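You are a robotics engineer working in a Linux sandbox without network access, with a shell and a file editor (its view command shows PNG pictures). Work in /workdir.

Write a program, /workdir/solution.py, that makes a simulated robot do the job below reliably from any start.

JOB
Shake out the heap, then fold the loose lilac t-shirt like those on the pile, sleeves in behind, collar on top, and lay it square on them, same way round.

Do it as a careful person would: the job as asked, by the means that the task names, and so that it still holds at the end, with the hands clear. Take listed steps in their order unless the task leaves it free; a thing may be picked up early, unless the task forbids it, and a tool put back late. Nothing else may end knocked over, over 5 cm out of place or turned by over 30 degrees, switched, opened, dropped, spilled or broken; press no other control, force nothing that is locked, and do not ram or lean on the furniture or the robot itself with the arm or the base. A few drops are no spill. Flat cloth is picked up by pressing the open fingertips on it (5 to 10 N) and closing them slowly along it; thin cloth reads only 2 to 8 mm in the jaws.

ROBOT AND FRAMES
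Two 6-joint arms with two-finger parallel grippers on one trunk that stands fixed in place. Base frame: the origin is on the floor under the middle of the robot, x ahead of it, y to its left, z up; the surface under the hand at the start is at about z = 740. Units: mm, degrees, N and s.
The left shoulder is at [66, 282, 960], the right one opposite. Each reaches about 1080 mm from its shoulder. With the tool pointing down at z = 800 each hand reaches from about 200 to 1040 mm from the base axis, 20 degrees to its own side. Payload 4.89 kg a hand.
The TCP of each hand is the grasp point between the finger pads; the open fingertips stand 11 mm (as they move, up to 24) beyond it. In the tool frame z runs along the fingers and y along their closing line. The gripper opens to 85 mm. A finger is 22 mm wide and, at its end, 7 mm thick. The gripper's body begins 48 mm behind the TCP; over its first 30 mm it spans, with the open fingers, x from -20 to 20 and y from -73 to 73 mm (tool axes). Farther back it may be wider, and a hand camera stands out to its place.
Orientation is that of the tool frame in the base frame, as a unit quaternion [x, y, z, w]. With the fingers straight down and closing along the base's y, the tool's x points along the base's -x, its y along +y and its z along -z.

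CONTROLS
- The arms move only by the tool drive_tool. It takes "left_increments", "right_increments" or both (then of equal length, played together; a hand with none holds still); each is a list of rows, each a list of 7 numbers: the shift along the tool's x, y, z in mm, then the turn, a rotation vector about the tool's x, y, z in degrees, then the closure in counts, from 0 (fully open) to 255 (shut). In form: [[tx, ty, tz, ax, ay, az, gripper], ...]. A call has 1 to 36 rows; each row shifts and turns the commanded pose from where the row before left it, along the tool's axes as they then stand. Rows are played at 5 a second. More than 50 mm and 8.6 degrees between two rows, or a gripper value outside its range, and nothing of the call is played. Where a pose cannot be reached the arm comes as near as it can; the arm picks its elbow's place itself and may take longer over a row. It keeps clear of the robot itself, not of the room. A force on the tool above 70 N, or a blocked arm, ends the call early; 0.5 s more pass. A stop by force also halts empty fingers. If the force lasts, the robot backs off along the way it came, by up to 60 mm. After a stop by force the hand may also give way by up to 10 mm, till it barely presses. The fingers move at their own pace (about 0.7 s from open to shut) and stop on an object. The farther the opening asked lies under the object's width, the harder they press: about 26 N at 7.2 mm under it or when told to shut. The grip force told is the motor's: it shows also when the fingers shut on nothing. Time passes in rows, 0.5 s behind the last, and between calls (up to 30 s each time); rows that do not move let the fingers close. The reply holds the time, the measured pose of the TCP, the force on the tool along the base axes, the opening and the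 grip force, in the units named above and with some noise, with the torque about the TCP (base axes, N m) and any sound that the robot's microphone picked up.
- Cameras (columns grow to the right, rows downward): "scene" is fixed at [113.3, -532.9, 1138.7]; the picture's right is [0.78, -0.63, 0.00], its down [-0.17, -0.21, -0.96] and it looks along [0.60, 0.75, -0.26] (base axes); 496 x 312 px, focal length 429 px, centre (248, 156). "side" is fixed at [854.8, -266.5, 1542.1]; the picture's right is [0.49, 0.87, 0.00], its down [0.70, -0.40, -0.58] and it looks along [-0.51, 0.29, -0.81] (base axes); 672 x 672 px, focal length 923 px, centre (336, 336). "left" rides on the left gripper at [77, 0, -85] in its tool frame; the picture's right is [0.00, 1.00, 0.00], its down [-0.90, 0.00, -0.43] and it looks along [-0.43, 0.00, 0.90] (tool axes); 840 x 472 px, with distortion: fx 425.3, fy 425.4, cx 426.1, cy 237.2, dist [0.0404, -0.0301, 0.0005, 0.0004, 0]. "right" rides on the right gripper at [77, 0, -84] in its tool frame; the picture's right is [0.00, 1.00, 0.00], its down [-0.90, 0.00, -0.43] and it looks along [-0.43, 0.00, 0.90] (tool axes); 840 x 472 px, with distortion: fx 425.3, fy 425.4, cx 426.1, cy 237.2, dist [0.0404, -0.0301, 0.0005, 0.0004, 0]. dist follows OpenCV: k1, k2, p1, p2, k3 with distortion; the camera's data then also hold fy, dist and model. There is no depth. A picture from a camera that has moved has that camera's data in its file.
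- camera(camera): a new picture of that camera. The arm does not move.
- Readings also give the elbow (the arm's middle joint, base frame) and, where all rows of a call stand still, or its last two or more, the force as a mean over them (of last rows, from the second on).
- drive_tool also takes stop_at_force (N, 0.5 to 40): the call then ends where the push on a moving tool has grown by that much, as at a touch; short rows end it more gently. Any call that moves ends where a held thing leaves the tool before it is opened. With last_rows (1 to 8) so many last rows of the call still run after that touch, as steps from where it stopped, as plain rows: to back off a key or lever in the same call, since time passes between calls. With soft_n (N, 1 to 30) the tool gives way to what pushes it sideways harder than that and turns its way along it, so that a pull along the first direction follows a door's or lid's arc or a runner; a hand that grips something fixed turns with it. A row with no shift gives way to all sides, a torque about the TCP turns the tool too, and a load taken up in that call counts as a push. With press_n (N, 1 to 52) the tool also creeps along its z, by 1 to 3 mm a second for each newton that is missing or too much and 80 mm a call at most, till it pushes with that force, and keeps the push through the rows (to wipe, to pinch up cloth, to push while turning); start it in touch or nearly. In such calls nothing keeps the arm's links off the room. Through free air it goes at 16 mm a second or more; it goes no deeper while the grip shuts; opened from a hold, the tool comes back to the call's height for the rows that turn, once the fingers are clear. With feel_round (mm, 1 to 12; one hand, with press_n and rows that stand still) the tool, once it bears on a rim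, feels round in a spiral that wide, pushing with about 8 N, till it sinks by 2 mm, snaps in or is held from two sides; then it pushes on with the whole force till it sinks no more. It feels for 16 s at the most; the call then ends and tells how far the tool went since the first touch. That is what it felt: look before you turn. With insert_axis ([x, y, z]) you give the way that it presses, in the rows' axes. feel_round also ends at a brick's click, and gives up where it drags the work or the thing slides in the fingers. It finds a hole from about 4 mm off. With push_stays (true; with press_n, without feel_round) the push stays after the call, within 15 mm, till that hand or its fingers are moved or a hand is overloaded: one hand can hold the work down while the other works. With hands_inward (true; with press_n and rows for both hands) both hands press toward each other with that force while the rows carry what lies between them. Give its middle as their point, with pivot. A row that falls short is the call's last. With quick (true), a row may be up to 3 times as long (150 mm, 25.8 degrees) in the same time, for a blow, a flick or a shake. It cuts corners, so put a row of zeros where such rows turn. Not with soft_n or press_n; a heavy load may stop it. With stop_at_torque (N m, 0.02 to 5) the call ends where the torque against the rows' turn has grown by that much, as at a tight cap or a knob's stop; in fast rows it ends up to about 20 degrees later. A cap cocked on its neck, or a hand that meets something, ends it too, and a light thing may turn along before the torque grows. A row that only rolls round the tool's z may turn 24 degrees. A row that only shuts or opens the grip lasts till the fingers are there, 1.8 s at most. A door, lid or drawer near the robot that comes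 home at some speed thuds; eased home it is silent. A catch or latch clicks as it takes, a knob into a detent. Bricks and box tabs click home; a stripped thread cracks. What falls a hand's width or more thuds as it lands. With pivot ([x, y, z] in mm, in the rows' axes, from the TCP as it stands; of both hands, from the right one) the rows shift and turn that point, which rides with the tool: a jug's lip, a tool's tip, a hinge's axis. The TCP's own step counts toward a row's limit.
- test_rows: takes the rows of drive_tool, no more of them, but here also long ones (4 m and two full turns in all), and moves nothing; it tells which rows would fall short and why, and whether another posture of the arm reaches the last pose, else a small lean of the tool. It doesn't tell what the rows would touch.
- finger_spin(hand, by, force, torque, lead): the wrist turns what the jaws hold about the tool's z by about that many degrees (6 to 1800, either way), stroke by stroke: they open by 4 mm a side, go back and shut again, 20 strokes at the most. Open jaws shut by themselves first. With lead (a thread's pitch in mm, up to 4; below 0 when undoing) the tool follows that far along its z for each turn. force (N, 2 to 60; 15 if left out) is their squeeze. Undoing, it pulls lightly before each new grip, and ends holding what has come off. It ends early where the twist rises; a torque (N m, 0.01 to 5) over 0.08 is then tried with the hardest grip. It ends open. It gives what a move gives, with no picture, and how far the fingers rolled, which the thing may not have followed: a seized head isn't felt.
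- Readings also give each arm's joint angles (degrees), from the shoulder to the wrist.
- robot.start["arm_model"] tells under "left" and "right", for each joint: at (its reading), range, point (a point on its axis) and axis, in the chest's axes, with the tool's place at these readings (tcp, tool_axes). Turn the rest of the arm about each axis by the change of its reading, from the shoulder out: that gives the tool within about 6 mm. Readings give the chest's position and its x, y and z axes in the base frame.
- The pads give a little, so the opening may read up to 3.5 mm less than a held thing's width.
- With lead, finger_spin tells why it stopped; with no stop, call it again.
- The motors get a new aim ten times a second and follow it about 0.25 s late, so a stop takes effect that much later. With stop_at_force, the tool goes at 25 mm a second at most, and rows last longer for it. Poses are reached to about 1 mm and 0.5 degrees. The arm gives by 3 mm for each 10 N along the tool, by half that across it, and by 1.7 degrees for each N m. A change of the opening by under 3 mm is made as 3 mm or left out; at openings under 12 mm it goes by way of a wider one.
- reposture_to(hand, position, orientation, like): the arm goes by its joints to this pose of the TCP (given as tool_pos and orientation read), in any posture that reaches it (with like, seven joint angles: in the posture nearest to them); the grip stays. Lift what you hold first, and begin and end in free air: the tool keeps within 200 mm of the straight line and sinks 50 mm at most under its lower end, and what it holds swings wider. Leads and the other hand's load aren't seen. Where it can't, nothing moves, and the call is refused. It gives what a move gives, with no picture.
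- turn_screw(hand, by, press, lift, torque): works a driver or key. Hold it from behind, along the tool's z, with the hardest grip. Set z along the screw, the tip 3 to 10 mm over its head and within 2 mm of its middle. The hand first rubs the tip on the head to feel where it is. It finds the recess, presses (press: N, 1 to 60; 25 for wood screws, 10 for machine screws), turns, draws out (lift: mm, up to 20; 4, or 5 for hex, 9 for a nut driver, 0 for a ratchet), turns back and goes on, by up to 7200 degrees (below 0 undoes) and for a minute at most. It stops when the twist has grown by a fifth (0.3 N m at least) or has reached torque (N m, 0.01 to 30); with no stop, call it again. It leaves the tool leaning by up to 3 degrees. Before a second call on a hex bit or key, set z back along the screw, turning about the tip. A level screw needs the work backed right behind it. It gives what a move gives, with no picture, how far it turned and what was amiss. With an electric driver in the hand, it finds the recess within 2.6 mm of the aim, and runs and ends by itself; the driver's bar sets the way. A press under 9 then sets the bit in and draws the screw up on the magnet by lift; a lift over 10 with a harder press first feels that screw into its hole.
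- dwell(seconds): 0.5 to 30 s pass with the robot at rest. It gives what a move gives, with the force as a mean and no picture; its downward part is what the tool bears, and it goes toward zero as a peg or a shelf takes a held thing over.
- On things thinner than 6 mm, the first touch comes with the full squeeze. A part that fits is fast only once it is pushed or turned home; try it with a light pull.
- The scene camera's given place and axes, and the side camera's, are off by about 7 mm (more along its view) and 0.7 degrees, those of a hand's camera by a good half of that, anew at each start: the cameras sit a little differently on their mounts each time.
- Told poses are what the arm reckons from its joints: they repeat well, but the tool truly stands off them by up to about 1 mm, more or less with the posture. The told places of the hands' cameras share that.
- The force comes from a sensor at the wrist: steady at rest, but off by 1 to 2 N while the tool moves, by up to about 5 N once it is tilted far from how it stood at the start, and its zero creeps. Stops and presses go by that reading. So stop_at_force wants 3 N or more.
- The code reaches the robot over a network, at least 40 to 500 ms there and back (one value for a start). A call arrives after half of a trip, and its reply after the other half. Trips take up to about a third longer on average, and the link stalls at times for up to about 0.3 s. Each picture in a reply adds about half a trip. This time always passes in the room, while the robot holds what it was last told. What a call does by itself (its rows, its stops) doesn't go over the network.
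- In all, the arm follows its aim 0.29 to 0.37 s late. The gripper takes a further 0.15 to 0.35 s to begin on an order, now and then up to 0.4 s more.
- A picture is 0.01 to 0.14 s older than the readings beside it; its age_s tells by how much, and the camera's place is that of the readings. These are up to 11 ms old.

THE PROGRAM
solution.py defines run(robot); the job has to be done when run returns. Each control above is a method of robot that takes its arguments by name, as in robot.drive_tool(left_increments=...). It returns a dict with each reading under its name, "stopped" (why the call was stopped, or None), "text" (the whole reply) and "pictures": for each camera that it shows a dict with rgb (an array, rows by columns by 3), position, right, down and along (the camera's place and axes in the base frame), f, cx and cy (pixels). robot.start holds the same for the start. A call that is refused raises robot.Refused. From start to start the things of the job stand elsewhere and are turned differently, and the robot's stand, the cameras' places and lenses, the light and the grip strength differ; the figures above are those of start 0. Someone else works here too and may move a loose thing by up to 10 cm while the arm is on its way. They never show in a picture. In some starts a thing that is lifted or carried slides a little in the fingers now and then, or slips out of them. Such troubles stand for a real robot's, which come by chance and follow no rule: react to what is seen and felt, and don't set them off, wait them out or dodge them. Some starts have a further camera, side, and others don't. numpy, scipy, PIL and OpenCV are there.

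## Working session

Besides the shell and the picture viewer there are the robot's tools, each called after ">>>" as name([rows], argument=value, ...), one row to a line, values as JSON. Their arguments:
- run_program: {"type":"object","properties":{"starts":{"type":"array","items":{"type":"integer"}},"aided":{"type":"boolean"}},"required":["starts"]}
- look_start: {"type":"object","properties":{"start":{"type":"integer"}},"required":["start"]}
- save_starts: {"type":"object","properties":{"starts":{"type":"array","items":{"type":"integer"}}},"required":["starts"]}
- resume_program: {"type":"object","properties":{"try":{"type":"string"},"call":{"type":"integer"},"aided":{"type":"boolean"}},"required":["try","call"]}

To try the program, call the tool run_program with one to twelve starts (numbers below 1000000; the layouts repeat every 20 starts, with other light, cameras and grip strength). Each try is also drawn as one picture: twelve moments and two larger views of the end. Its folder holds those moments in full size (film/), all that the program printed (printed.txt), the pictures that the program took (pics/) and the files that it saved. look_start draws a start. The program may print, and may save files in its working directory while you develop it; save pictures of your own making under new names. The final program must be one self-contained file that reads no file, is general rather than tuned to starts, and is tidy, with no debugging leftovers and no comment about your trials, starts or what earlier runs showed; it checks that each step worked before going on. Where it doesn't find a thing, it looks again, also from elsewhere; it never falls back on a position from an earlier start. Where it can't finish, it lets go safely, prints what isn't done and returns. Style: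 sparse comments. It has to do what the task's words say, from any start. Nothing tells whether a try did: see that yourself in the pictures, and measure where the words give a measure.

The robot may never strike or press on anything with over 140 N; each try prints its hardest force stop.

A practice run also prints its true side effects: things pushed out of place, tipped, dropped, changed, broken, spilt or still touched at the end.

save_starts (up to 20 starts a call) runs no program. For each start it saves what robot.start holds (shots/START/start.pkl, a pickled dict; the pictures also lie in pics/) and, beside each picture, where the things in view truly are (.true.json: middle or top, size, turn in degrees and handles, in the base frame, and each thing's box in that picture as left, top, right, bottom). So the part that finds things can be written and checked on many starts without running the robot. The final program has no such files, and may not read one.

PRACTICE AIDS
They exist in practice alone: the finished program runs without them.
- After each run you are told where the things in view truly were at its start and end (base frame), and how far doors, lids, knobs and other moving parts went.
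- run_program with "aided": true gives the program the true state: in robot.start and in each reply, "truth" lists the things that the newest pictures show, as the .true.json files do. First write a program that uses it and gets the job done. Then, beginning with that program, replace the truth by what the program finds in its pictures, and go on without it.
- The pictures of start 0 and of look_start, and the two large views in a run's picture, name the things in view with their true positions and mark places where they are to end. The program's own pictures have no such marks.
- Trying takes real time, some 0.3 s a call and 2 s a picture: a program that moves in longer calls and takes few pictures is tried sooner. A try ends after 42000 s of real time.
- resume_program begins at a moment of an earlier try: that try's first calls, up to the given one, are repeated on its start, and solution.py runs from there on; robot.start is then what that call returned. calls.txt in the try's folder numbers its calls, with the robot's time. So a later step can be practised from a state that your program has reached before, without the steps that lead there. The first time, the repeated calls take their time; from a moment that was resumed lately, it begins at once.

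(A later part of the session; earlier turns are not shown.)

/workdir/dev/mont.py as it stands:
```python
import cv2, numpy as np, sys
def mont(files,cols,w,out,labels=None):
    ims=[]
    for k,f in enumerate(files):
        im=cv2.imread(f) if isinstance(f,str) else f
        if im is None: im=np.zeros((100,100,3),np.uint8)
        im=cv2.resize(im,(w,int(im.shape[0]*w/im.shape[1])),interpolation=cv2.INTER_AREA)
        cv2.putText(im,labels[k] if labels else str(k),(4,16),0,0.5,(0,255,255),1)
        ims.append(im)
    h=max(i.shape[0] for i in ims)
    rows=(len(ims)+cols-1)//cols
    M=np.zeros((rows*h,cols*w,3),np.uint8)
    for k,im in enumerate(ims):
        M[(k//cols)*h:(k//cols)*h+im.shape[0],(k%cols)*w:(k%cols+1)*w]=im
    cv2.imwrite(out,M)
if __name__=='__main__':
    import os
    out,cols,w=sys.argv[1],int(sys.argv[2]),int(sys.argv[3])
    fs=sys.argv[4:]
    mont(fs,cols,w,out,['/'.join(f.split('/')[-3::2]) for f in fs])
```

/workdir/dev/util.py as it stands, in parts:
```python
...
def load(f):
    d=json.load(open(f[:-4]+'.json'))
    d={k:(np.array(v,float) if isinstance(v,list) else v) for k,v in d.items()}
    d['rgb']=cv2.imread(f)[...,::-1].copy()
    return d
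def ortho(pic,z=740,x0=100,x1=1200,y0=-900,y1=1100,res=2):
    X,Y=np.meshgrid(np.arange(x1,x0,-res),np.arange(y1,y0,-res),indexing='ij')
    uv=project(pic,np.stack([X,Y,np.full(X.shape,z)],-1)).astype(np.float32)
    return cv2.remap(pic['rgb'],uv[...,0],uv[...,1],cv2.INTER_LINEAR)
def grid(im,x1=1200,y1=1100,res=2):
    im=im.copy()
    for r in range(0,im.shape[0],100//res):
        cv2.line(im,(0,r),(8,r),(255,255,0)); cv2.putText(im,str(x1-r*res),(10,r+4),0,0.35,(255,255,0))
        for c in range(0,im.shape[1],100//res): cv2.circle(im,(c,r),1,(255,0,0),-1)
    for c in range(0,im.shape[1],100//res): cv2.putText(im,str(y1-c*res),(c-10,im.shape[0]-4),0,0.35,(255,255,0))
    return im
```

```bash
cd /workdir/dev; cat p3.py; cat lib.py | sed -n 1,200p; cat util.py; cat f1.py
```

```text
import time
TABLE = 740.0
SIDE = {"left": 1, "right": -1}
LILAC = np.array([0.10, 0.24])


def azimuth(h, p):
    dx, dy = p[0] - 60, p[1] - 420 * SIDE[h]
    return np.degrees(np.arctan2(dy, dx) + SIDE[h] * np.arcsin(min(0.9, 127 / np.hypot(dx, dy))))


def lean(h, p, pitch, roll=0.0):
    return ori(azimuth(h, p), pitch) * Rot.from_euler("z", roll, degrees=True)


def chroma(rgb):
    im = np.log(cv2.GaussianBlur(rgb.astype(np.float32), (0, 0), 1.0) + 4)
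    return np.stack([im[..., 0] - im[..., 1], im[..., 2] - im[..., 1]], -1), im.mean(-1)


RES = 2.0
GX, GY = np.meshgrid(np.arange(150, 1250, RES), np.arange(-1000, 900, RES), indexing="ij")


def warp(pic, img, z):
    uv = project(pic, np.stack([GX, GY, np.full(GX.shape, z)], -1)).astype(np.float32)
    return cv2.remap(img, uv[..., 0], uv[..., 1], cv2.INTER_LINEAR)


class Job:
    def __init__(self, robot):
        self.a = Arms(robot)
        self.robot = robot
        self.white = {}
        self.t0 = time.time()
        self.n = 0

    def log(self, s):
        a = self.a
        print(s, 't', a.last['clock'], 'real', round(time.time() - self.t0), 'L', a.pos('left').round(), a.gap('left'), a.force('left'),
              'R', a.pos('right').round(), a.gap('right'), a.force('right'), a.last['stopped'],
              [l for l in a.last['text'].split('\n') if 'reach' in l or 'sound' in l or 'heard' in l], flush=True)

    def truth(self):
        for t in self.a.seen.get('truth', []):
            if t['name'].startswith('lilac'):
                print('   truth', t['own_corners'], 'neck', t['neck'], 'open', t['lies_open'], 'top', t['top_z'], flush=True)
                return t

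    def mask(self, h, pic):
        c, v = chroma(pic["rgb"])
        if h not in self.white:
            m = (warp(pic, np.ones(v.shape, np.float32), TABLE) > .99) & (GX > 420) & (GX < 950) & (GY > -400) & (GY < 850)
            cc, vv = warp(pic, c, TABLE)[m], warp(pic, v, TABLE)[m]
            self.white[h] = np.median(cc[vv > np.percentile(vv, 50)], 0)
        d = c - self.white[h]
        s = d @ LILAC / (LILAC @ LILAC)
        return ((s > 0.5) & (d[..., 0] > -0.02) & (v > np.log(30))).astype(np.float32)

    def cloth(self, hands):
        m = np.zeros(GX.shape, bool)
        for h in hands:
            pic = self.a.look(h)
            m |= warp(pic, self.mask(h, pic), TABLE + 5) > 0.5
        m = cv2.morphologyEx((m & ~self.pile).astype(np.uint8), cv2.MORPH_OPEN, np.ones((3, 3)))
        n, lab, st, _ = cv2.connectedComponentsWithStats(m)
        m = lab == 1 + np.argmax(st[1:, 4])
        self.n += 1
        cv2.imwrite(f'mask{self.n}.png', m[::-1, ::-1].astype(np.uint8) * 255)
        return np.stack([GX[m], GY[m]], -1)

    def survey(self):
        self.a.go({'left': ([400, 150, 1400], ori(0, -3), 0), 'right': ([400, -400, 1400], ori(0, -3), 0)}, step=90, turn=16, quick=True)
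        self.log('survey')

    def pinch(self, spots, opening=0):
        """spots: hand -> (xy, direction of closing line in degrees)"""
        a = self.a
        over, low = {}, {}
        for h, (p, ang) in spots.items():
            az = azimuth(h, p)
            roll = (az + 90 - ang + 90) % 180 - 90
            r = np.hypot(p[0] - 60, p[1] - 420 * SIDE[h])
            tilt = np.clip((r - 880) / 3.5, 0, 30)
            if tilt > 0:
                roll = np.clip(roll, -20, 20)
            rot = lean(h, p, tilt, roll)
            z = TABLE + (20 if p[1] < self.step_y else 0)
            over[h] = ([p[0], p[1], z + 130], rot, opening)
            low[h] = ([p[0], p[1], z + 27], rot, opening)
        a.go(over, step=90, turn=16, quick=True)
        a.go(low, step=35)
        self.log(' low')
        g = np.linspace(opening, 255, self.closing + 1)[1:]
        rows = [[0, 0, 0, 0, 0, 0, opening]] * 5 + [[0.3 * (-1) ** i, 0, 0, 0, 0, 0, int(k)] for i, k in enumerate(g)] + [[0, 0, 0, 0, 0, 0, 255]] * 2
        a.last = self.robot.drive_tool(**{h + '_increments': rows for h in spots}, press_n=7)
        for h in spots:
            a.grip[h] = 255
        self.log(' pinched')
        a.go({h: (a.pos(h) + [0, 0, 70],) for h in spots}, step=35)
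        self.log(' raised')
        return all(a.gap(h) > 0.8 for h in spots)

    def hang(self):
        a = self.a
        top = np.array([max(560, self.near + 220), -60, 1720.0])
        p = a.pos('right')
        mid = np.array([top[0], top[1], 1150])
        a.go({'right': ((p + mid) / 2, lean('right', mid, 10)), 'left': ([420, 420, 1250], ori(-20, 10), 0)},
             {'right': (mid, lean('right', mid, 25))},
             {'right': (top, lean('right', top, 88)), 'left': ([420, 380, 1200], ori(-70, 50))}, step=80, turn=16, quick=True)
        self.log('hung')
        shake = [{'right': (top - [0, 0, 140],)}, {'rows': 1}, {'right': (top,)}, {'rows': 1}] * 3
        a.go(*shake, step=145, quick=True)
        self.log('shaken')
        pic = a.look('left')
        self.truth()
        m = self.mask('left', pic)
        m = cv2.morphologyEx(m.astype(np.uint8), cv2.MORPH_OPEN, np.ones((3, 3)))
        v, u = np.nonzero(m)
        d = rays(pic, np.stack([u, v], -1)[::3])
        t = d[:, :2] @ (top - pic['position'])[:2] / (d[:, :2] ** 2).sum(1)
        q = pic['position'] + d * t[:, None]
        ok = (np.linalg.norm(q[:, :2] - top[:2], axis=1) < 170) & (q[:, 2] > TABLE - 10)
        length = top[2] - np.percentile(q[ok, 2], 0.1)
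        print('   length', length)
        return top, length

    def lay_line(self, top, length):
        a = self.a
        z0 = min(top[2], TABLE + length + 30)
        p0 = np.array([top[0], 20, z0])
        laid = 330
        p1 = np.array([top[0], 20 - laid - 190, max(z0 - laid - 30, TABLE + 100)])
        pitch = lambda p: np.clip((p[2] - 1100) / 6.5, 0, 88)
        a.go({'right': (p0, lean('right', p0, pitch(p0))), 'rows': 3, 'left': ([450, 300, 1200], ori(-40, 25))},
             {'right': (p1, lean('right', p1, pitch(p1))), 'left': ([top[0] + 20, 130, 1130], ori(0, -10))}, step=48, turn=14, quick=True)
        self.log('line')
        pts = self.cloth(['left'])
        self.truth()
        d = np.linalg.norm(pts - p1[:2], axis=1)
        tip = pts[d > d.max() - 10].mean(0)
        near = pts[np.linalg.norm(pts - tip, axis=1) < 70].mean(0)
        u = (tip - near) / np.linalg.norm(tip - near)
        print('   tip', tip, u)
        return tip - 22 * u, np.degrees(np.arctan2(u[1], u[0])) + 90

    def spread_lay(self, width, depth):
        a = self.a
        yc = min(self.pile_y - 40 - width / 2, -60)
        x1 = self.near + 30
        x0 = min(x1 + depth + 120, 900)
        xs = self.near + 330
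        def pose(x, z, w):
            out = {}
            for h in HANDS:
                p = np.array([x, yc + SIDE[h] * w / 2, z])
                out[h] = (p, lean(h, p, np.clip((z - 1000) / 7 + max(0, x - 600) / 10, 0, 80)))
            return out
        zt = TABLE + depth + 130
        w = width - 90
        a.go(pose(xs, 1100, min(w, 450)), pose(xs, zt, w), {'rows': 2}, step=70, turn=16, quick=True)
        self.log('spread')
        f0 = a.force('left') - a.force('right')
        for k in range(7):
            w += 30
            a.go({h: (pose(xs, zt, w)[h][0],) for h in HANDS}, {'rows': 2})
            f = (a.force('left') - a.force('right') - f0)[1] / 2
            self.log(' stretch %d %.1f' % (w, f))
            if f < -2.5 or a.last['stopped']:
                break
        hi, lo = pose(xs, zt, w), pose(xs, zt - 120, w)
        lo = {h: (lo[h][0],) for h in HANDS}
        a.go(*[lo, {'rows': 1}, hi, {'rows': 1}] * 2, step=145, turn=25, quick=True)
        self.log('shaken')
        a.look('scene')
        self.truth()
        if self.fling:
            a.go(pose(x1 + 150, zt, w), pose(x0, zt, w), {'rows': 1, 'left': (None,)}, pose(x0 - 200, TABLE + 250, w), pose(x1 + 100, TABLE + 80, w), {**pose(x1, TABLE + 60, w), 'step': 50}, step=140, turn=25, quick=True)
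        else:
            a.go(pose(x0, zt - 60, w), pose(x0 - 100, TABLE + depth - 60, w), pose(x1 + 80, TABLE + 80, w), pose(x1, TABLE + 60, w), step=60, turn=14, quick=True)
        self.log('laid')
        a.go({h: (None, None, 0) for h in HANDS})
        a.go({h: (a.pos(h) + [0, 0, 120],) for h in HANDS})
        self.survey()
        pts = self.cloth(HANDS)
        return pts, self.truth()

    def by_truth(self, pts, ends):
        spots = {}
        ends = sorted(ends, key=lambda e: -e[1])
        for h, e in zip(HANDS, ends):
            e = np.array(e[:2])
            near = pts[np.linalg.norm(pts - e, axis=1) < 70].mean(0)
            u = (e - near) / max(np.linalg.norm(e - near), 1e-3)
            spots[h] = (e - 25 * u, np.degrees(np.arctan2(u[1], u[0])) + 90)
        if np.linalg.norm(spots['left'][0] - spots['right'][0]) < 220:
            return False
        return self.pinch(spots)


def run(robot):
    j = Job(robot)
    a = j.a
    T = robot.start['truth']
    pile = [t for t in T if t['name'].startswith('folded')][0]
    c = np.array(pile['centre'])
    k = {445: 0, 510: 4, 535: 7, 499: 13, 509: 15, 487: 19}[int(round(c[1]))]
    j.closing = 10 if k in (0, 7, 15) else 5
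    j.fling = k in (4, 7, 19)
    j.near = 245 if k in (0, 4, 13) else 295
    j.step_y = -470 if k in (0, 4, 13) else -425
    yaw = np.radians(pile['yaw'])
    u = (GX - c[0]) * np.cos(yaw) + (GY - c[1]) * np.sin(yaw)
    v = -(GX - c[0]) * np.sin(yaw) + (GY - c[1]) * np.cos(yaw)
    j.pile = (u < 143 + 22) & (u > -300) & (np.abs(v) < 186 + 70)
    j.pile_y = GY[j.pile].min()
    j.survey()
    pts = j.cloth(HANDS)
    mid = pts.mean(0)
    d = np.linalg.norm(pts - mid, axis=1) * (pts[:, 1] < mid[1] + 30)
    tip = pts[np.argmax(d)]
    u = (tip - mid) / d.max()
    a.go({'left': ([420, 420, 1300],), 'right': ([tip[0], tip[1] - 60, 1050],)}, step=90, quick=True)
    if not j.pinch({'right': (tip - 30 * u, np.degrees(np.arctan2(u[1], u[0])) + 90)}):
        return
    top, length = j.hang()
    spot = j.lay_line(top, length)
    p = a.pos('right')
    p = np.array([p[0], p[1] - 100, max(p[2] - 250, 860)])
    a.go({'right': (p, lean('right', p, 0)), 'left': ([420, 420, 1200],)}, {'right': (None, None, 0)}, step=80, turn=16, quick=True)
    a.go({'right': (a.pos('right') + [0, 0, 80],)})
    if not j.pinch({'right': spot}):
        return
    top, length = j.hang()
    spot = j.lay_line(top, length)
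    if not j.pinch({'left': spot}):
        return
    pts, t = j.spread_lay(length - 30, 520)
    if not j.by_truth(pts, t['own_corners'][2:]):
        return
    pts, t = j.spread_lay(720, 600)
    if not j.by_truth(pts, t['own_corners'][:2]):
        return
    pts, t = j.spread_lay(470, 720)
import numpy as np
import cv2
from scipy.spatial.transform import Rotation as Rot, Slerp

HANDS = ("left", "right")
DOWN = Rot.from_quat([0, 1, 0, 0])


def ori(yaw=0.0, pitch=0.0, roll=0.0):
    """Fingers down, then tipped forward by pitch, to the left by roll, and turned by yaw."""
    return (Rot.from_euler("z", yaw, degrees=True) * Rot.from_euler("x", roll, degrees=True)
            * Rot.from_euler("y", -pitch, degrees=True) * DOWN)


class Arms:
    def __init__(self, robot):
        self.robot = robot
        self.last = robot.start
        self.grip = {h: 0 if self.last[h + "_finger_gap"] > 80 else 255 for h in HANDS}

    def pos(self, h):
        return np.array(self.last[h + "_tool_pos"], float)

    def rot(self, h):
        return Rot.from_quat(self.last[h + "_orientation"])

    def gap(self, h):
        return self.last[h + "_finger_gap"]

    def force(self, h):
        return np.array(self.last[h + "_contact_force"], float)

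    def play(self, paths, **opts):
        """paths: hand -> list of (position, rotation, grip), one per row."""
        n = max(len(p) for p in paths.values())
        for a in range(0, n, 36):
            args = {}
            for h, path in paths.items():
                path = path + [path[-1]] * (n - len(path))
                p, r = (self.pos(h), self.rot(h)) if a == 0 else path[a - 1][:2]
                rows = []
                for q, s, g in path[a:a + 36]:
                    rows.append([*map(float, r.inv().apply(q - p)),
                                 *map(float, (r.inv() * s).as_rotvec(degrees=True)), int(round(g))])
                    p, r = q, s
                args[h + "_increments"] = rows
                self.grip[h] = rows[-1][6]
            self.last = self.robot.drive_tool(**args, **opts)
            if self.last["stopped"]:
                break
        return self.last

    def plan(self, legs, step=48.0, turn=8.3):
        """legs: list of dicts hand -> (position, rotation, grip); None keeps a value."""
        hands = [h for h in HANDS if any(h in leg for leg in legs)]
        now = {h: (self.pos(h), self.rot(h), self.grip[h]) for h in hands}
        paths = {h: [] for h in hands}
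        for leg in legs:
            goal = {}
            for h in hands:
                want = list(leg.get(h, ())) + [None] * 3
                goal[h] = tuple(now[h][i] if want[i] is None else want[i] for i in range(3))
            n = leg.get("rows", 1)
            for h in hands:
                n = max(n, np.linalg.norm(np.subtract(goal[h][0], now[h][0])) / leg.get("step", step),
                        np.degrees((now[h][1].inv() * goal[h][1]).magnitude()) / turn)
            n = int(np.ceil(n - 1e-6))
            for h in hands:
                (p, r, g), (q, s, k) = now[h], goal[h]
                q = np.array(q, float)
                spin = (r.inv() * s).as_rotvec()
                for i in range(1, n + 1):
                    t = i / n
                    paths[h].append((p + (q - p) * t, r * Rot.from_rotvec(spin * t), g + (k - g) * t))
                now[h] = (q, s, k)
        return paths

    def go(self, *legs, step=48.0, turn=8.3, **opts):
        return self.play(self.plan(legs, step, turn), **opts)

    def look(self, cam):
        self.seen = self.robot.camera(camera=cam)
        return self.seen["pictures"][cam]


def project(pic, pts):
    d = np.asarray(pts, float) - pic["position"]
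    z = d @ pic["along"]
    x, y = d @ pic["right"] / z, d @ pic["down"] / z
    if "dist" in pic:
        k1, k2, p1, p2, k3 = pic["dist"]
        r2 = np.minimum(x * x + y * y, 1.7)
        s = 1 + r2 * (k1 + r2 * (k2 + r2 * k3))
        x, y = x * s + 2 * p1 * x * y + p2 * (r2 + 2 * x * x), y * s + p1 * (r2 + 2 * y * y) + 2 * p2 * x * y
    uv = np.stack([pic["f"] * x + pic["cx"], pic.get("fy", pic["f"]) * y + pic["cy"]], -1)
    return np.where((z > 1)[..., None], uv, -1e4)


def rays(pic, uv):
    k = np.array([[pic["f"], 0, pic["cx"]], [0, pic.get("fy", pic["f"]), pic["cy"]], [0, 0, 1]])
    n = cv2.undistortPoints(np.asarray(uv, float).reshape(-1, 1, 2), k, np.array(pic.get("dist", np.zeros(5)), float)).reshape(-1, 2)
    return n[:, :1] * pic["right"] + n[:, 1:] * pic["down"] + pic["along"]


def on_plane(pic, uv, z):
    d = rays(pic, uv)
    return pic["position"] + d * ((z - pic["position"][2]) / d[:, 2:])
import sys, json, glob, os
sys.path.insert(0,'/workdir/dev')
import numpy as np, cv2
from lib import *
from mont import mont
def load(f):
    d=json.load(open(f[:-4]+'.json'))
    d={k:(np.array(v,float) if isinstance(v,list) else v) for k,v in d.items()}
    d['rgb']=cv2.imread(f)[...,::-1].copy()
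    return d
def ortho(pic,z=740,x0=100,x1=1200,y0=-900,y1=1100,res=2):
    X,Y=np.meshgrid(np.arange(x1,x0,-res),np.arange(y1,y0,-res),indexing='ij')
    uv=project(pic,np.stack([X,Y,np.full(X.shape,z)],-1)).astype(np.float32)
    return cv2.remap(pic['rgb'],uv[...,0],uv[...,1],cv2.INTER_LINEAR)
def grid(im,x1=1200,y1=1100,res=2):
    im=im.copy()
    for r in range(0,im.shape[0],100//res):
        cv2.line(im,(0,r),(8,r),(255,255,0)); cv2.putText(im,str(x1-r*res),(10,r+4),0,0.35,(255,255,0))
        for c in range(0,im.shape[1],100//res): cv2.circle(im,(c,r),1,(255,0,0),-1)
    for c in range(0,im.shape[1],100//res): cv2.putText(im,str(y1-c*res),(c-10,im.shape[0]-4),0,0.35,(255,255,0))
    return im
import sys, mock, numpy as np, cv2
from a_motion import *
from mont import mont
kw=eval(sys.argv[1]) if len(sys.argv)>1 else {}
r=mock.Robot(4,'/tmp/mock/f1',flat=([800,-60],180,False),**kw); a=Arms(r); c=r.c; near=r.near
ims=[]
def shot(): ims.append(r.top(None)[...,::-1])
def P(u,v): return c.x[np.argmin(np.linalg.norm(c.uv[:,:2]-[u,v],axis=1))].copy()
def pinch(spots,opening=42):
    for h,(p,ang) in spots.items():
        az=arm_plane(h,p)[0]; a.yaw[h]=az+wrap(ang-90-az,180)
    a.go({h:dict(pos=at(p,120),opening=opening) for h,(p,_) in spots.items()},{h:at(p,45) for h,(p,_) in spots.items()})
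    a.still(spots,2,press_n=6); a.still(spots,1,SHUT)
def free(hands=HANDS,o=45):
    a.still(hands,1,o); a.go({h:a.pos(h)+[0,0,100] for h in hands})
def pair(mid,d,w,z): return {h:at(mid+SIDE[h]*w/2*left_of(d),z) for h in HANDS}
A,B=sorted([P(220,18),P(-220,18)],key=lambda p:-p[1])
pinch({'left':(A[:2],135),'right':(B[:2],45)})
w=np.linalg.norm(A-B); d=toward(5); L=680
s=np.array([near+10,-110.]); m=s+330*d
a.go(pair(s+480*d,d,w,200),pair(m,d,w,600),pair(s+150*d,d,w,L+120))
top=pair(s+150*d,d,w,L+120); low=pair(s+150*d,d,w,L+30)
a.go(*[low,{},top,{}]*2,step=140)
a.go(pair(s,d,w,L+50),{'rows':2},pair(s,d,w,L+20),step=50)
e=s+(L+0)*d
a.go(*[pair(s+t*d,d,w,z) for t,z in ((100,L-60),(250,L-215),(400,L-370),(550,L-520),(L+15,45))],step=55)
shot(); e=s+(L+15)*d
arc=[pair(e-30*(1-np.cos(t))/2*d,d,2*(143+(w/2-143)*np.cos(t)),38+55*np.sin(t)) for t in np.radians([45,90,135,180])]
a.go(*arc,step=35); ims.pop(); shot(); free(); shot()
T=sorted([P(330,505),P(-330,505)],key=lambda p:-p[1]); c0=(P(0,500))[:2]; d=unit(P(0,100)-P(0,600))[:2]; n=left_of(d)
pinch({h:(p[:2],heading(d)) for h,p in zip(HANDS,T)})
def way(h,p,ts):
    R=(p[:2]-c0)@n*SIDE[h]-143; f=p[:2]-SIDE[h]*R*n
    return [{h:at(f+SIDE[h]*n*(R-8)*np.cos(t),35+0.75*R*np.sin(t))} for t in np.radians(ts)]
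up=[{**x,**y} for x,y in zip(way('left',T[0],[30,60,75]),way('right',T[1],[30,60,75]))]
a.go(*up,*way('left',T[0],[100,125,150,180]),step=45); a.still(['left'],1,45)
a.go({'left':a.pos('left')+[0,60,160]},{'left':a.pos('left')+[0,330,260]},*way('right',T[1],[100,125,150,180]),step=60); free(['right']); shot()
S=sorted([P(115,640),P(-115,640)],key=lambda p:-p[1])
import pickle; pickle.dump((c.x.copy()),open('/tmp/strip.pk','wb'))
pinch({h:(p[:2],heading(d)+90) for h,p in zip(HANDS,S)},50)
m=(S[0]+S[1])[:2]/2; w=np.linalg.norm(S[0]-S[1]); H=310
a.go(pair(m+20*d,d,w,100),pair(m+60*d,d,w,H+30),step=45); shot()
e=(P(0,0)[:2]-m)@d+10
a.go(pair(m+(60+(e-60)*.5)*d,d,w,H*.6+30),pair(m+e*d,d,w,50),step=45); free(); shot()
S=sorted([P(110,625),P(-110,625)],key=lambda p:-p[1]); w=np.linalg.norm(S[0]-S[1]); m=(S[0]+S[1])[:2]/2
pinch({h:(p[:2],heading(d)+90) for h,p in zip(HANDS,S)},70)
u=toward(np.degrees(r.pa)); e=r.pc+(186-65)*u; H=305
for h in HANDS: a.yaw[h]+=heading(u)-heading(d)
a.go(pair(m-30*d,d,w,120),pair(m-200*d,d,w,H+90),pair(e-(H+15)*u,u,w,H+90),{'rows':2},pair(e-(H+15)*u,u,w,H+60),pair(e-H/2*u,u,w,H/2+75),pair(e,u,w,80),step=45); free(); shot()
mont(ims,3,600,'m.png'); print(r.t)
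```

```bash
cd /workdir; ls runs/005_start15 runs/005_start15/pics runs/005_start15/film; cat runs/005_start15/printed.txt | head -80; cat runs/005_start15/calls.txt | head -100
```

```text
runs/005_start15:
calls.txt
film
film.png
mask1.png
mask2.png
mask3.png
mask4.png
mask5.png
mask6.png
pics
printed.txt
solution.py

runs/005_start15/film:
00_0s.png
01_20s.png
02_36s.png
03_53s.png
04_68s.png
05_91s.png
06_106s.png
07_125s.png
08_136s.png
09_158s.png
10_170s.png
11_183s.png

runs/005_start15/pics:
000_left.json
000_left.png
000_right.json
000_right.png
000_scene.json
000_scene.png
000_side.json
000_side.png
002_left.json
002_left.png
003_right.json
003_right.png
014_left.json
014_left.png
017_left.json
017_left.png
029_left.json
029_left.png
032_left.json
032_left.png
043_scene.json
043_scene.png
050_left.json
050_left.png
051_right.json
051_right.png
061_scene.json
061_scene.png
067_left.json
067_left.png
068_right.json
068_right.png
081_scene.json
081_scene.png
087_left.json
087_left.png
088_right.json
088_right.png
survey t 2.1 real 5 L [ 400.  150. 1400.] 85.2 [-0.2  0.1 -0.2] R [ 399. -400. 1400.] 85.2 [ 0.1 -0.3 -0.2] None []
 low t 8.9 real 61 L [ 420.  420. 1299.] 85.2 [ 0.4 -0.1 -0.1] R [668.   1. 767.] 85.2 [-0.2 -0.4  0.8] None []
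 pinched t 19.8 real 574 L [ 420.  420. 1300.] 85.2 [ 0.4  0.2 -0.1] R [668.   1. 766.] 7.5 [-1.5 -1.   7.5] None []
 raised t 21.9 real 680 L [ 420.  420. 1299.] 85.2 [ 0.7 -0.1 -0.3] R [667.   1. 833.] 4.8 [-0.8  0.1 -0.9] None []
hung t 25.9 real 877 L [ 420.  380. 1201.] 85.2 [ 0.3 -0.3  2. ] R [ 558.  -60. 1720.] 4.0 [ 0.  -3.2 -0.2] None []
shaken t 29.9 real 1016 L [ 420.  380. 1201.] 85.2 [0.2 0.  2. ] R [ 559.  -60. 1720.] 4.0 [-0.5 -3.  -0.5] None []
   truth [[572.0, -18.0, 1375.0], [477.0, -28.0, 1193.0], [541.0, -108.0, 1175.0], [581.0, -39.0, 1700.0]] neck [581.0, -33.0, 1366.0] open 0.08 top 1719.0
   length 545.8605599959412
line t 35.9 real 1333 L [ 579.  130. 1130.] 85.2 [0.4 0.2 0.1] R [ 560. -501.  957.] 4.0 [-0.3  0.  -0.5] None []
   truth [[501.0, -272.0, 775.0], [473.0, -135.0, 742.0], [563.0, -148.0, 754.0], [551.0, -487.0, 928.0]] neck [528.0, -261.0, 781.0] open 0.18 top 972.0
   tip [ 449.12568306 -147.10382514] [-0.21302359  0.97704706]
 low t 45.5 real 1491 L [ 420.  420. 1199.] 85.2 [ 0.3  0.1 -0.2] R [ 454. -168.  767.] 85.2 [ 0.  -0.1  0. ] None []
 pinched t 53.2 real 1685 L [ 420.  420. 1199.] 85.2 [ 0.1 -0.1  0. ] R [ 454. -168.  764.] 2.8 [-1.  -0.6  6.3] None []
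 raised t 54.6 real 1716 L [ 420.  420. 1199.] 85.2 [0.7 0.  0.1] R [ 453. -168.  832.] 3.2 [-0.3 -0.2 -0.6] None []
hung t 58.7 real 1824 L [ 420.  380. 1201.] 85.2 [0.2 0.3 2.4] R [ 559.  -62. 1721.] 2.8 [ 0.  -3.4 -0.9] None []
shaken t 62.7 real 1911 L [ 420.  380. 1200.] 85.2 [ 0.5 -0.6  2.2] R [ 560.  -60. 1719.] 2.8 [-0.5 -3.4 -0.9] None []
   truth [[659.0, -41.0, 1284.0], [579.0, -51.0, 1711.0], [582.0, -45.0, 1127.0], [503.0, -100.0, 933.0]] neck [572.0, -41.0, 999.0] open 0.08 top 1711.0
   length 807.340659219878
line t 67.8 real 2023 L [ 579.  130. 1129.] 85.2 [ 0.3  0.3 -0.4] R [ 560. -501. 1219.] 2.8 [-0.5  0.4 -0.2] None []
   truth [[547.0, -589.0, 784.0], [558.0, -500.0, 1196.0], [597.0, -289.0, 741.0], [460.0, -86.0, 741.0]] neck [545.0, -134.0, 742.0] open 0.24 top 1208.0
   tip [572.86956522 -21.66459627] [0.22382202 0.97463003]
 low t 72.2 real 2132 L [568. -43. 768.] 85.2 [ 0.2 -0.2  0.7] R [ 560. -501. 1219.] 2.8 [-0.2  0.3 -0.5] None []
 pinched t 84.3 real 2491 L [569. -44. 767.] 7.5 [-1.   0.9  7.9] R [ 560. -501. 1219.] 2.8 [-0.1  0.2 -0.3] None []
 raised t 85.7 real 2528 L [567. -43. 833.] 7.2 [ 0.2 -0.2 -0.7] R [ 560. -501. 1218.] 2.8 [-0.2  0.5 -0.6] None []
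spread t 89.3 real 2601 L [ 624.  246. 1391.] 7.5 [-0.7 -1.9  1.1] R [ 625. -440. 1390.] 2.8 [-0.9  1.   0.9] None []
 stretch 717 -1.6 t 90.8 real 2632 L [ 625.  262. 1390.] 7.5 [-0.5 -3.8  0.7] R [ 626. -455. 1390.] 2.8 [-0.9  2.2  1.4] None []
 stretch 747 -3.0 t 92.4 real 2665 L [ 625.  276. 1391.] 8.0 [-0.5 -5.   0.3] R [ 624. -470. 1390.] 2.8 [-0.6  3.8  1.4] None []
shaken t 94.9 real 2717 L [ 624.  277. 1389.] 8.0 [-0.6 -5.   0.8] R [ 625. -470. 1391.] 2.8 [-0.9  3.6  1.3] None []
   truth [[593.0, -185.0, 1048.0], [637.0, -475.0, 1373.0], [646.0, -34.0, 1064.0], [686.0, 277.0, 1249.0]] neck [659.0, 226.0, 1335.0] open 0.15 top 1414.0
laid t 100.3 real 2866 L [327. 274. 799.] 7.5 [ 0.5 -2.2 -0.5] R [ 323. -471.  801.] 2.8 [ 0.4  2.3 -0.2] None []
survey t 106.4 real 2966 L [ 401.  149. 1400.] 85.2 [ 0.1 -0.2  0.2] R [ 400. -400. 1399.] 84.8 [ 0.  -0.4  0. ] None []
   truth [[594.0, -196.0, 742.0], [324.0, -402.0, 742.0], [625.0, -30.0, 743.0], [452.0, 288.0, 744.0]] neck [380.0, 235.0, 759.0] open 0.44 top 794.0
 low t 111.7 real 2984 L [438. 268. 767.] 85.2 [ 0.3 -0.2  0.5] R [600. -28. 766.] 84.8 [-0.5 -0.7 -0.1] None []
 pinched t 118.1 real 3134 L [439. 268. 766.] 6.0 [-5.2  0.7 24.9] R [600. -28. 766.] 4.8 [0.5 0.1 4.5] None []
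 raised t 119.4 real 3170 L [437. 268. 833.] 6.0 [ 0.3 -0.1 -0.4] R [599. -29. 833.] 4.8 [ 0.2  0.  -0.2] None []
spread t 123.2 real 3258 L [ 626.  243. 1471.] 6.5 [ 0.  -3.4  1.6] R [ 626. -384. 1469.] 4.8 [-0.8  2.2  0.8] None []
 stretch 660 -3.3 t 124.7 real 3294 L [ 625.  261. 1470.] 6.5 [-0.3 -6.9  1.3] R [ 624. -396. 1470.] 4.8 [-0.9  5.3  0.9] None []
shaken t 127.3 real 3357 L [ 624.  262. 1470.] 6.5 [-0.3 -7.1  0.8] R [ 625. -398. 1470.] 4.8 [-1.2  5.4  0.7] None []
   truth [[670.0, 183.0, 982.0], [659.0, -272.0, 940.0], [628.0, -399.0, 1473.0], [646.0, 264.0, 1488.0]] neck [614.0, -66.0, 1366.0] open 0.11 top 1496.0
laid t 132.9 real 3517 L [325. 263. 801.] 6.5 [ 0.6 -4.9 -0.1] R [ 325. -400.  800.] 4.8 [ 0.5  4.5 -0.2] None []
survey t 139.6 real 3615 L [ 401.  149. 1400.] 84.8 [ 0.  -0.1 -0.4] R [ 401. -401. 1399.] 84.8 [ 0.2 -0.1  0.2] None []
   truth [[772.0, 179.0, 742.0], [769.0, -304.0, 742.0], [295.0, -365.0, 659.0], [331.0, 282.0, 750.0]] neck [325.0, -45.0, 742.0] open 0.73 top 776.0
 low t 144.9 real 3628 L [756. 160. 767.] 84.8 [-0.2  0.2 -0.1] R [ 753. -286.  766.] 84.8 [ 0.3 -0.3 -0.3] None []
 pinched t 157.9 real 3893 L [756. 160. 765.] 4.0 [-1.  -0.7  6.7] R [ 753. -286.  764.] 2.5 [-0.6 -0.9  6.7] None []
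 raised t 159.2 real 3928 L [756. 160. 832.] 4.0 [-0.7 -0.6 -0.3] R [ 752. -286.  830.] 2.5 [-0.3 -0.1 -0.3] None []
spread t 163.0 real 4018 L [ 625.  133. 1590.] 4.0 [-0.1 -1.1  1.5] R [ 623. -251. 1590.] 2.5 [-0.9 -1.3  0.9] None []
 stretch 410 -0.3 t 164.5 real 4044 L [ 625.  145. 1591.] 4.0 [ 0.2 -1.7  1.7] R [ 626. -265. 1590.] 2.5 [-0.7 -1.2  0.5] None []
 stretch 440 -0.9 t 166.1 real 4067 L [ 626.  160. 1589.] 4.0 [ 0.  -2.2  2.2] R [ 625. -280. 1590.] 2.5 [-0.4 -0.7  0.2] None []
 stretch 470 -3.1 t 167.7 real 4089 L [ 625.  174. 1590.] 4.0 [-0.1 -4.5  2.4] R [ 625. -294. 1591.] 2.5 [-0.4  1.6  0.6] None []
shaken t 170.2 real 4123 L [ 625.  175. 1590.] 4.5 [-0.8 -4.2  1.8] R [ 625. -295. 1590.] 2.8 [-1.   2.3  0.8] None []
   truth [[648.0, 171.0, 1605.0], [643.0, -295.0, 1584.0], [670.0, -290.0, 1012.0], [686.0, 193.0, 1045.0]] neck [632.0, -37.0, 924.0] open 0.08 top 1605.0
laid t 176.0 real 4219 L [325. 174. 801.] 4.0 [ 0.1 -4.5 -0.1] R [ 328. -297.  799.] 2.8 [-0.1  4.2 -0.6] None []
survey t 182.3 real 4297 L [ 400.  150. 1399.] 85.2 [-0.3  0.1 -0.6] R [ 402. -400. 1400.] 85.2 [-0.3 -0.1 -0.5] None []
   truth [[275.0, 198.0, 690.0], [277.0, -215.0, 692.0], [721.0, -285.0, 741.0], [674.0, 214.0, 746.0]] neck [891.0, -34.0, 742.0] open 0.77 top 775.0
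1 2.1 s drive_tool
2 2.4 s camera
3 3.0 s camera
4 5.8 s drive_tool
5 7.3 s drive_tool
6 8.9 s drive_tool
7 19.8 s drive_tool
8 21.9 s drive_tool
9 25.9 s drive_tool
10 29.9 s drive_tool
11 30.2 s camera
12 35.9 s drive_tool
13 36.2 s camera
14 39.8 s drive_tool
15 41.1 s drive_tool
16 43.9 s drive_tool
17 45.5 s drive_tool
18 53.2 s drive_tool
19 54.6 s drive_tool
20 58.7 s drive_tool
21 62.7 s drive_tool
22 63.0 s camera
23 67.8 s drive_tool
24 68.0 s camera
25 70.6 s drive_tool
26 72.2 s drive_tool
27 84.3 s drive_tool
28 85.7 s drive_tool
29 89.3 s drive_tool
30 90.8 s drive_tool
31 92.4 s drive_tool
32 94.9 s drive_tool
33 95.2 s camera
34 100.3 s drive_tool
35 102.7 s drive_tool
36 104.2 s drive_tool
37 106.4 s drive_tool
38 106.7 s camera
39 107.2 s camera
40 110.0 s drive_tool
41 111.7 s drive_tool
42 118.1 s drive_tool
43 119.4 s drive_tool
44 123.2 s drive_tool
45 124.7 s drive_tool
46 127.3 s drive_tool
47 127.6 s camera
48 132.9 s drive_tool
49 135.7 s drive_tool
50 137.4 s drive_tool
51 139.6 s drive_tool
52 139.8 s camera
53 140.3 s camera
54 143.3 s drive_tool
55 144.9 s drive_tool
56 157.9 s drive_tool
57 159.2 s drive_tool
58 163.0 s drive_tool
59 164.5 s drive_tool
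60 166.1 s drive_tool
61 167.7 s drive_tool
62 170.2 s drive_tool
63 170.5 s camera
64 176.0 s drive_tool
65 178.6 s drive_tool
66 180.1 s drive_tool
67 182.3 s drive_tool
68 182.6 s camera
69 183.1 s camera
```

View /workdir/runs/005_start15/film.png

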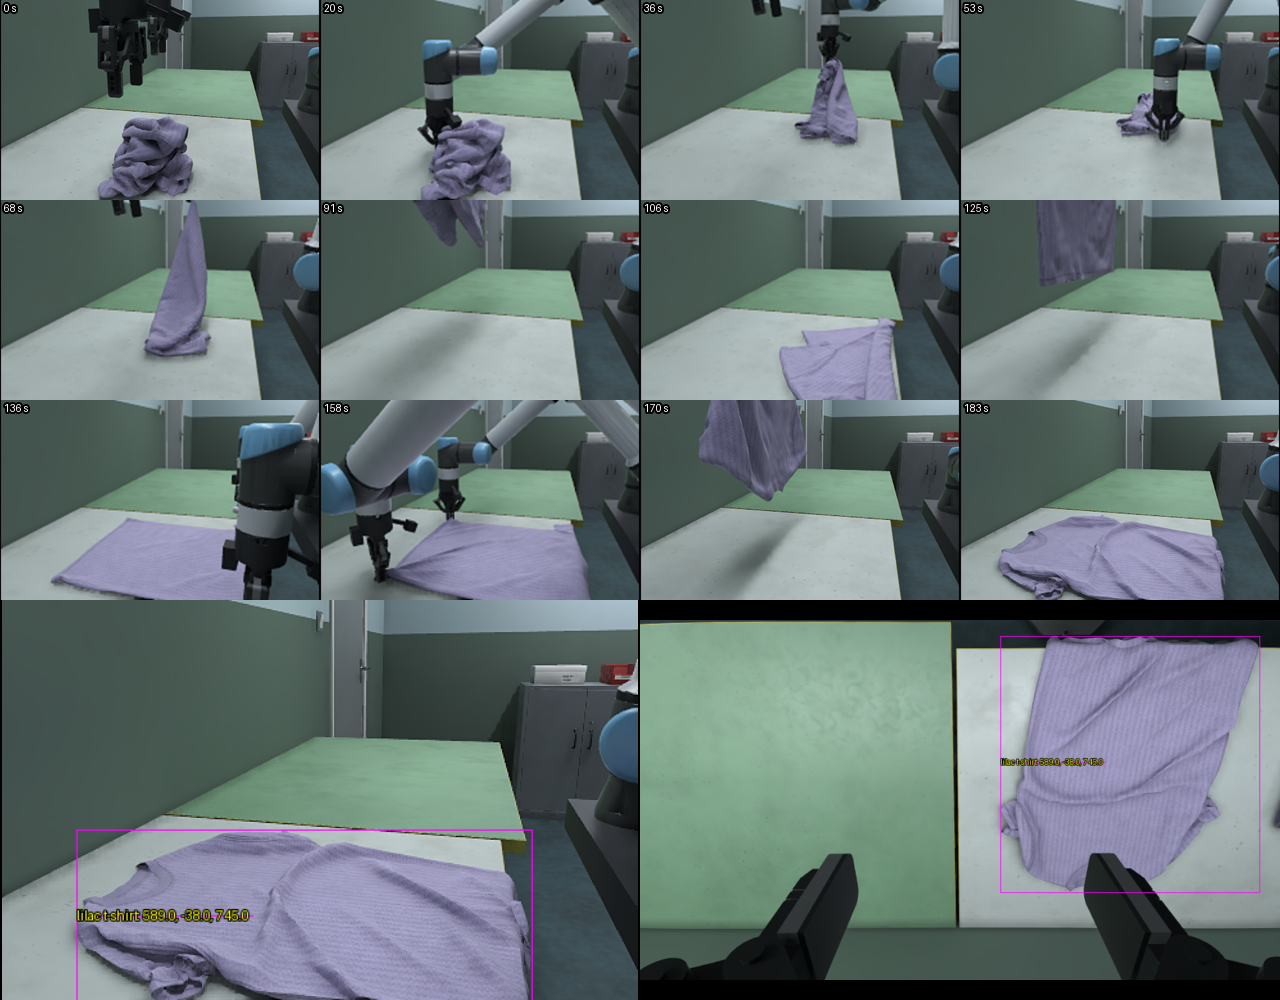

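```bash
cd /workdir/dev; cat > v4.py <<'E'
from util import *
ims=[]
for d,ns in (('005_start15',(50,67,87)),('005_start4',None)):
    fs=sorted(glob.glob(f'/workdir/runs/{d}/pics/*_right.png'))[-3:]
    for f in fs:
        ims.append(grid(ortho(load(f),x0=150,x1=1100,y0=-600,y1=600),1100,600)[...,::-1])
mont(ims,3,600,'m.png')
E
python3 v4.py
```

```text
(no output)
```

View /workdir/dev/m.png

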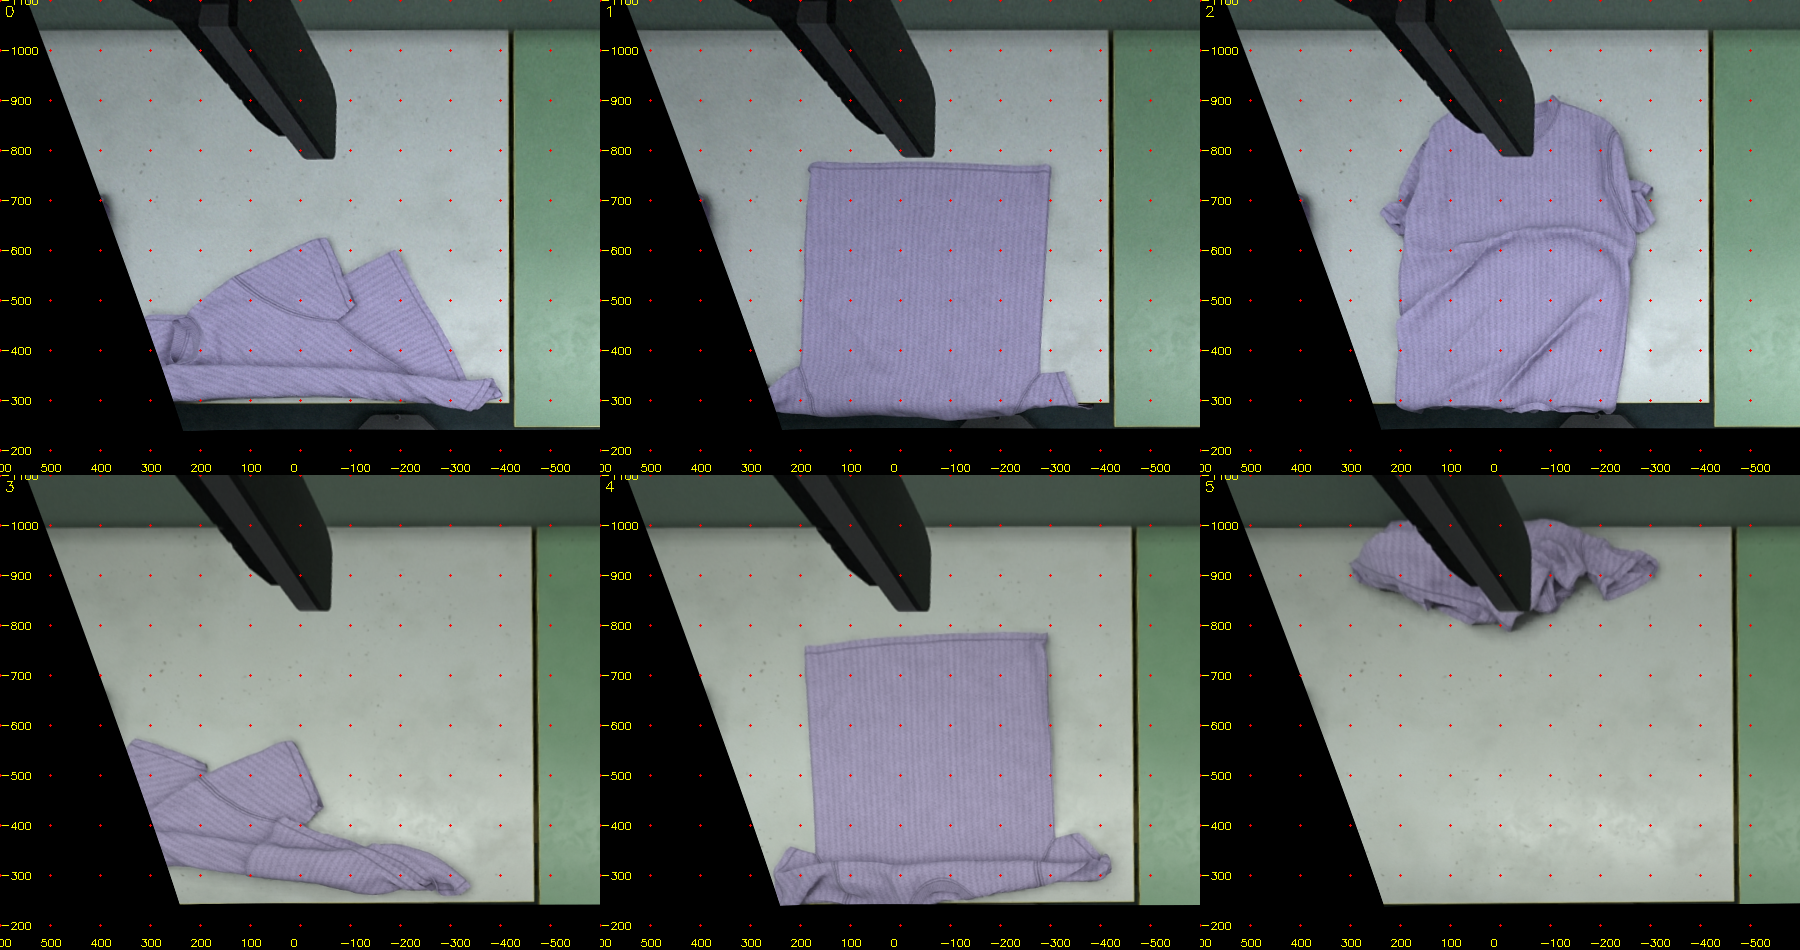

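```bash
cd /workdir/dev; cat > v4.py <<'E'
from util import *
ims=[]
for d in ('005_start15','005_start4'):
    for f in sorted(glob.glob(f'/workdir/runs/{d}/pics/*_scene.png'))[-3:]:
        ims.append(cv2.imread(f))
mont(ims,3,600,'m.png')
E
python3 v4.py; grep -A1 -E "^(shaken|survey)" ../runs/005_start4/printed.txt | grep truth; for s in 0 7 13 19; do echo $s; tail -4 ../runs/005_start$s/printed.txt | cut -c1-250; done
```

```text
   truth [[575.0, 24.0, 1041.0], [610.0, -47.0, 1263.0], [557.0, -49.0, 1691.0], [596.0, -49.0, 1132.0]] neck [519.0, -100.0, 1482.0] open 0.07 top 1751.0
   truth [[581.0, -51.0, 1726.0], [645.0, -69.0, 1294.0], [558.0, -126.0, 935.0], [602.0, -57.0, 1163.0]] neck [545.0, -49.0, 1020.0] open 0.06 top 1737.0
   truth [[599.0, -444.0, 1384.0], [643.0, -36.0, 1316.0], [602.0, 288.0, 1151.0], [637.0, 8.0, 1152.0]] neck [619.0, 299.0, 1401.0] open 0.15 top 1418.0
   truth [[273.0, -325.0, 743.0], [422.0, 21.0, 754.0], [557.0, 333.0, 743.0], [566.0, 31.0, 747.0]] neck [362.0, 335.0, 768.0] open 0.36 top 794.0
   truth [[576.0, -285.0, 932.0], [580.0, 165.0, 953.0], [593.0, 271.0, 1481.0], [587.0, -391.0, 1485.0]] neck [559.0, -58.0, 1375.0] open 0.12 top 1488.0
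   truth [[779.0, -303.0, 754.0], [753.0, 176.0, 742.0], [228.0, 219.0, 737.0], [329.0, -423.0, 765.0]] neck [271.0, -83.0, 742.0] open 0.76 top 776.0
   truth [[592.0, -295.0, 1587.0], [572.0, 176.0, 1584.0], [624.0, 145.0, 1015.0], [603.0, -286.0, 1004.0]] neck [598.0, -38.0, 915.0] open 0.07 top 1596.0
   truth [[799.0, -26.0, 742.0], [892.0, 274.0, 751.0], [999.0, 140.0, 742.0], [916.0, -308.0, 741.0]] neck [934.0, -11.0, 743.0] open 0.24 top 832.0
0
survey t 2.2 real 5 L [ 400.  150. 1400.] 85.2 [ 0.7  0.1 -0.5] R [ 400. -399. 1400.] 85.2 [-0.8  1.2  0. ] None []
 low t 8.5 real 40 L [ 420.  419. 1300.] 85.2 [ 1.5 -0.1 -1.1] R [449. -67. 767.] 85.2 [0.1 1.  0.7] None []
 pinched t 11.4 real 166 L [ 419.  419. 1300.] 85.2 [ 0.5 -0.6 -0.7] R [450. -67. 758.] 69.2 [-1.6  0.2  6.5] stopped in row 7 (right hand): the held thing left the tool; the commanded pose is now the measured one []
 raised t 13.4 real 234 L [ 419.  419. 1300.] 85.2 [ 0.3  0.1 -1.2] R [450. -67. 825.] 0.0 [-0.5  1.7 -0.1] None []
7
           ~~~~~~~~~~~~^^
Refused: the controller broke the call off; the robot may have moved
13
   tip [624.91666667  40.66666667] [-0.10447766  0.99452723]
 low t 43.7 real 1288 L [ 420.  421. 1200.] 85.1 [-0.7  0.3 -1.2] R [626.  19. 767.] 85.1 [ 0.1 -0.1  0.5] None []
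 pinched t 46.1 real 1339 L [ 420.  421. 1200.] 85.1 [-0.6  0.5 -1.7] R [627.  20. 758.] 68.8 [-0.2 -0.3 -0.4] stopped in row 6 (right hand): the held thing left the tool; the commanded pose is now the measured one []
 raised t 47.4 real 1382 L [ 420.  421. 1200.] 85.1 [-0.7  0.3 -1.3] R [627.  20. 828.] 0.0 [0.  0.4 0.1] None []
19
   tip [ 597.76470588 -111.05882353] [0.38461582 0.92307674]
 low t 38.0 real 1333 L [ 420.  420. 1198.] 85.1 [-0.2 -1.1 -0.1] R [ 591. -131.  767.] 85.1 [ 0.2 -0.2 -0.2] None []
 pinched t 42.0 real 1454 L [ 420.  420. 1198.] 85.1 [-0.2 -0.8  0.3] R [ 591. -131.  765.] 16.7 [-0.2 -0.6  0.5] stopped in row 9 (right hand): the held thing left the tool; the commanded pose is now the measured one []
 raised t 43.8 real 1497 L [ 420.  420. 1198.] 85.1 [-0.1 -0.7 -0.1] R [ 591. -131.  834.] 0.0 [-0.2  0.2  0.3] None []
```

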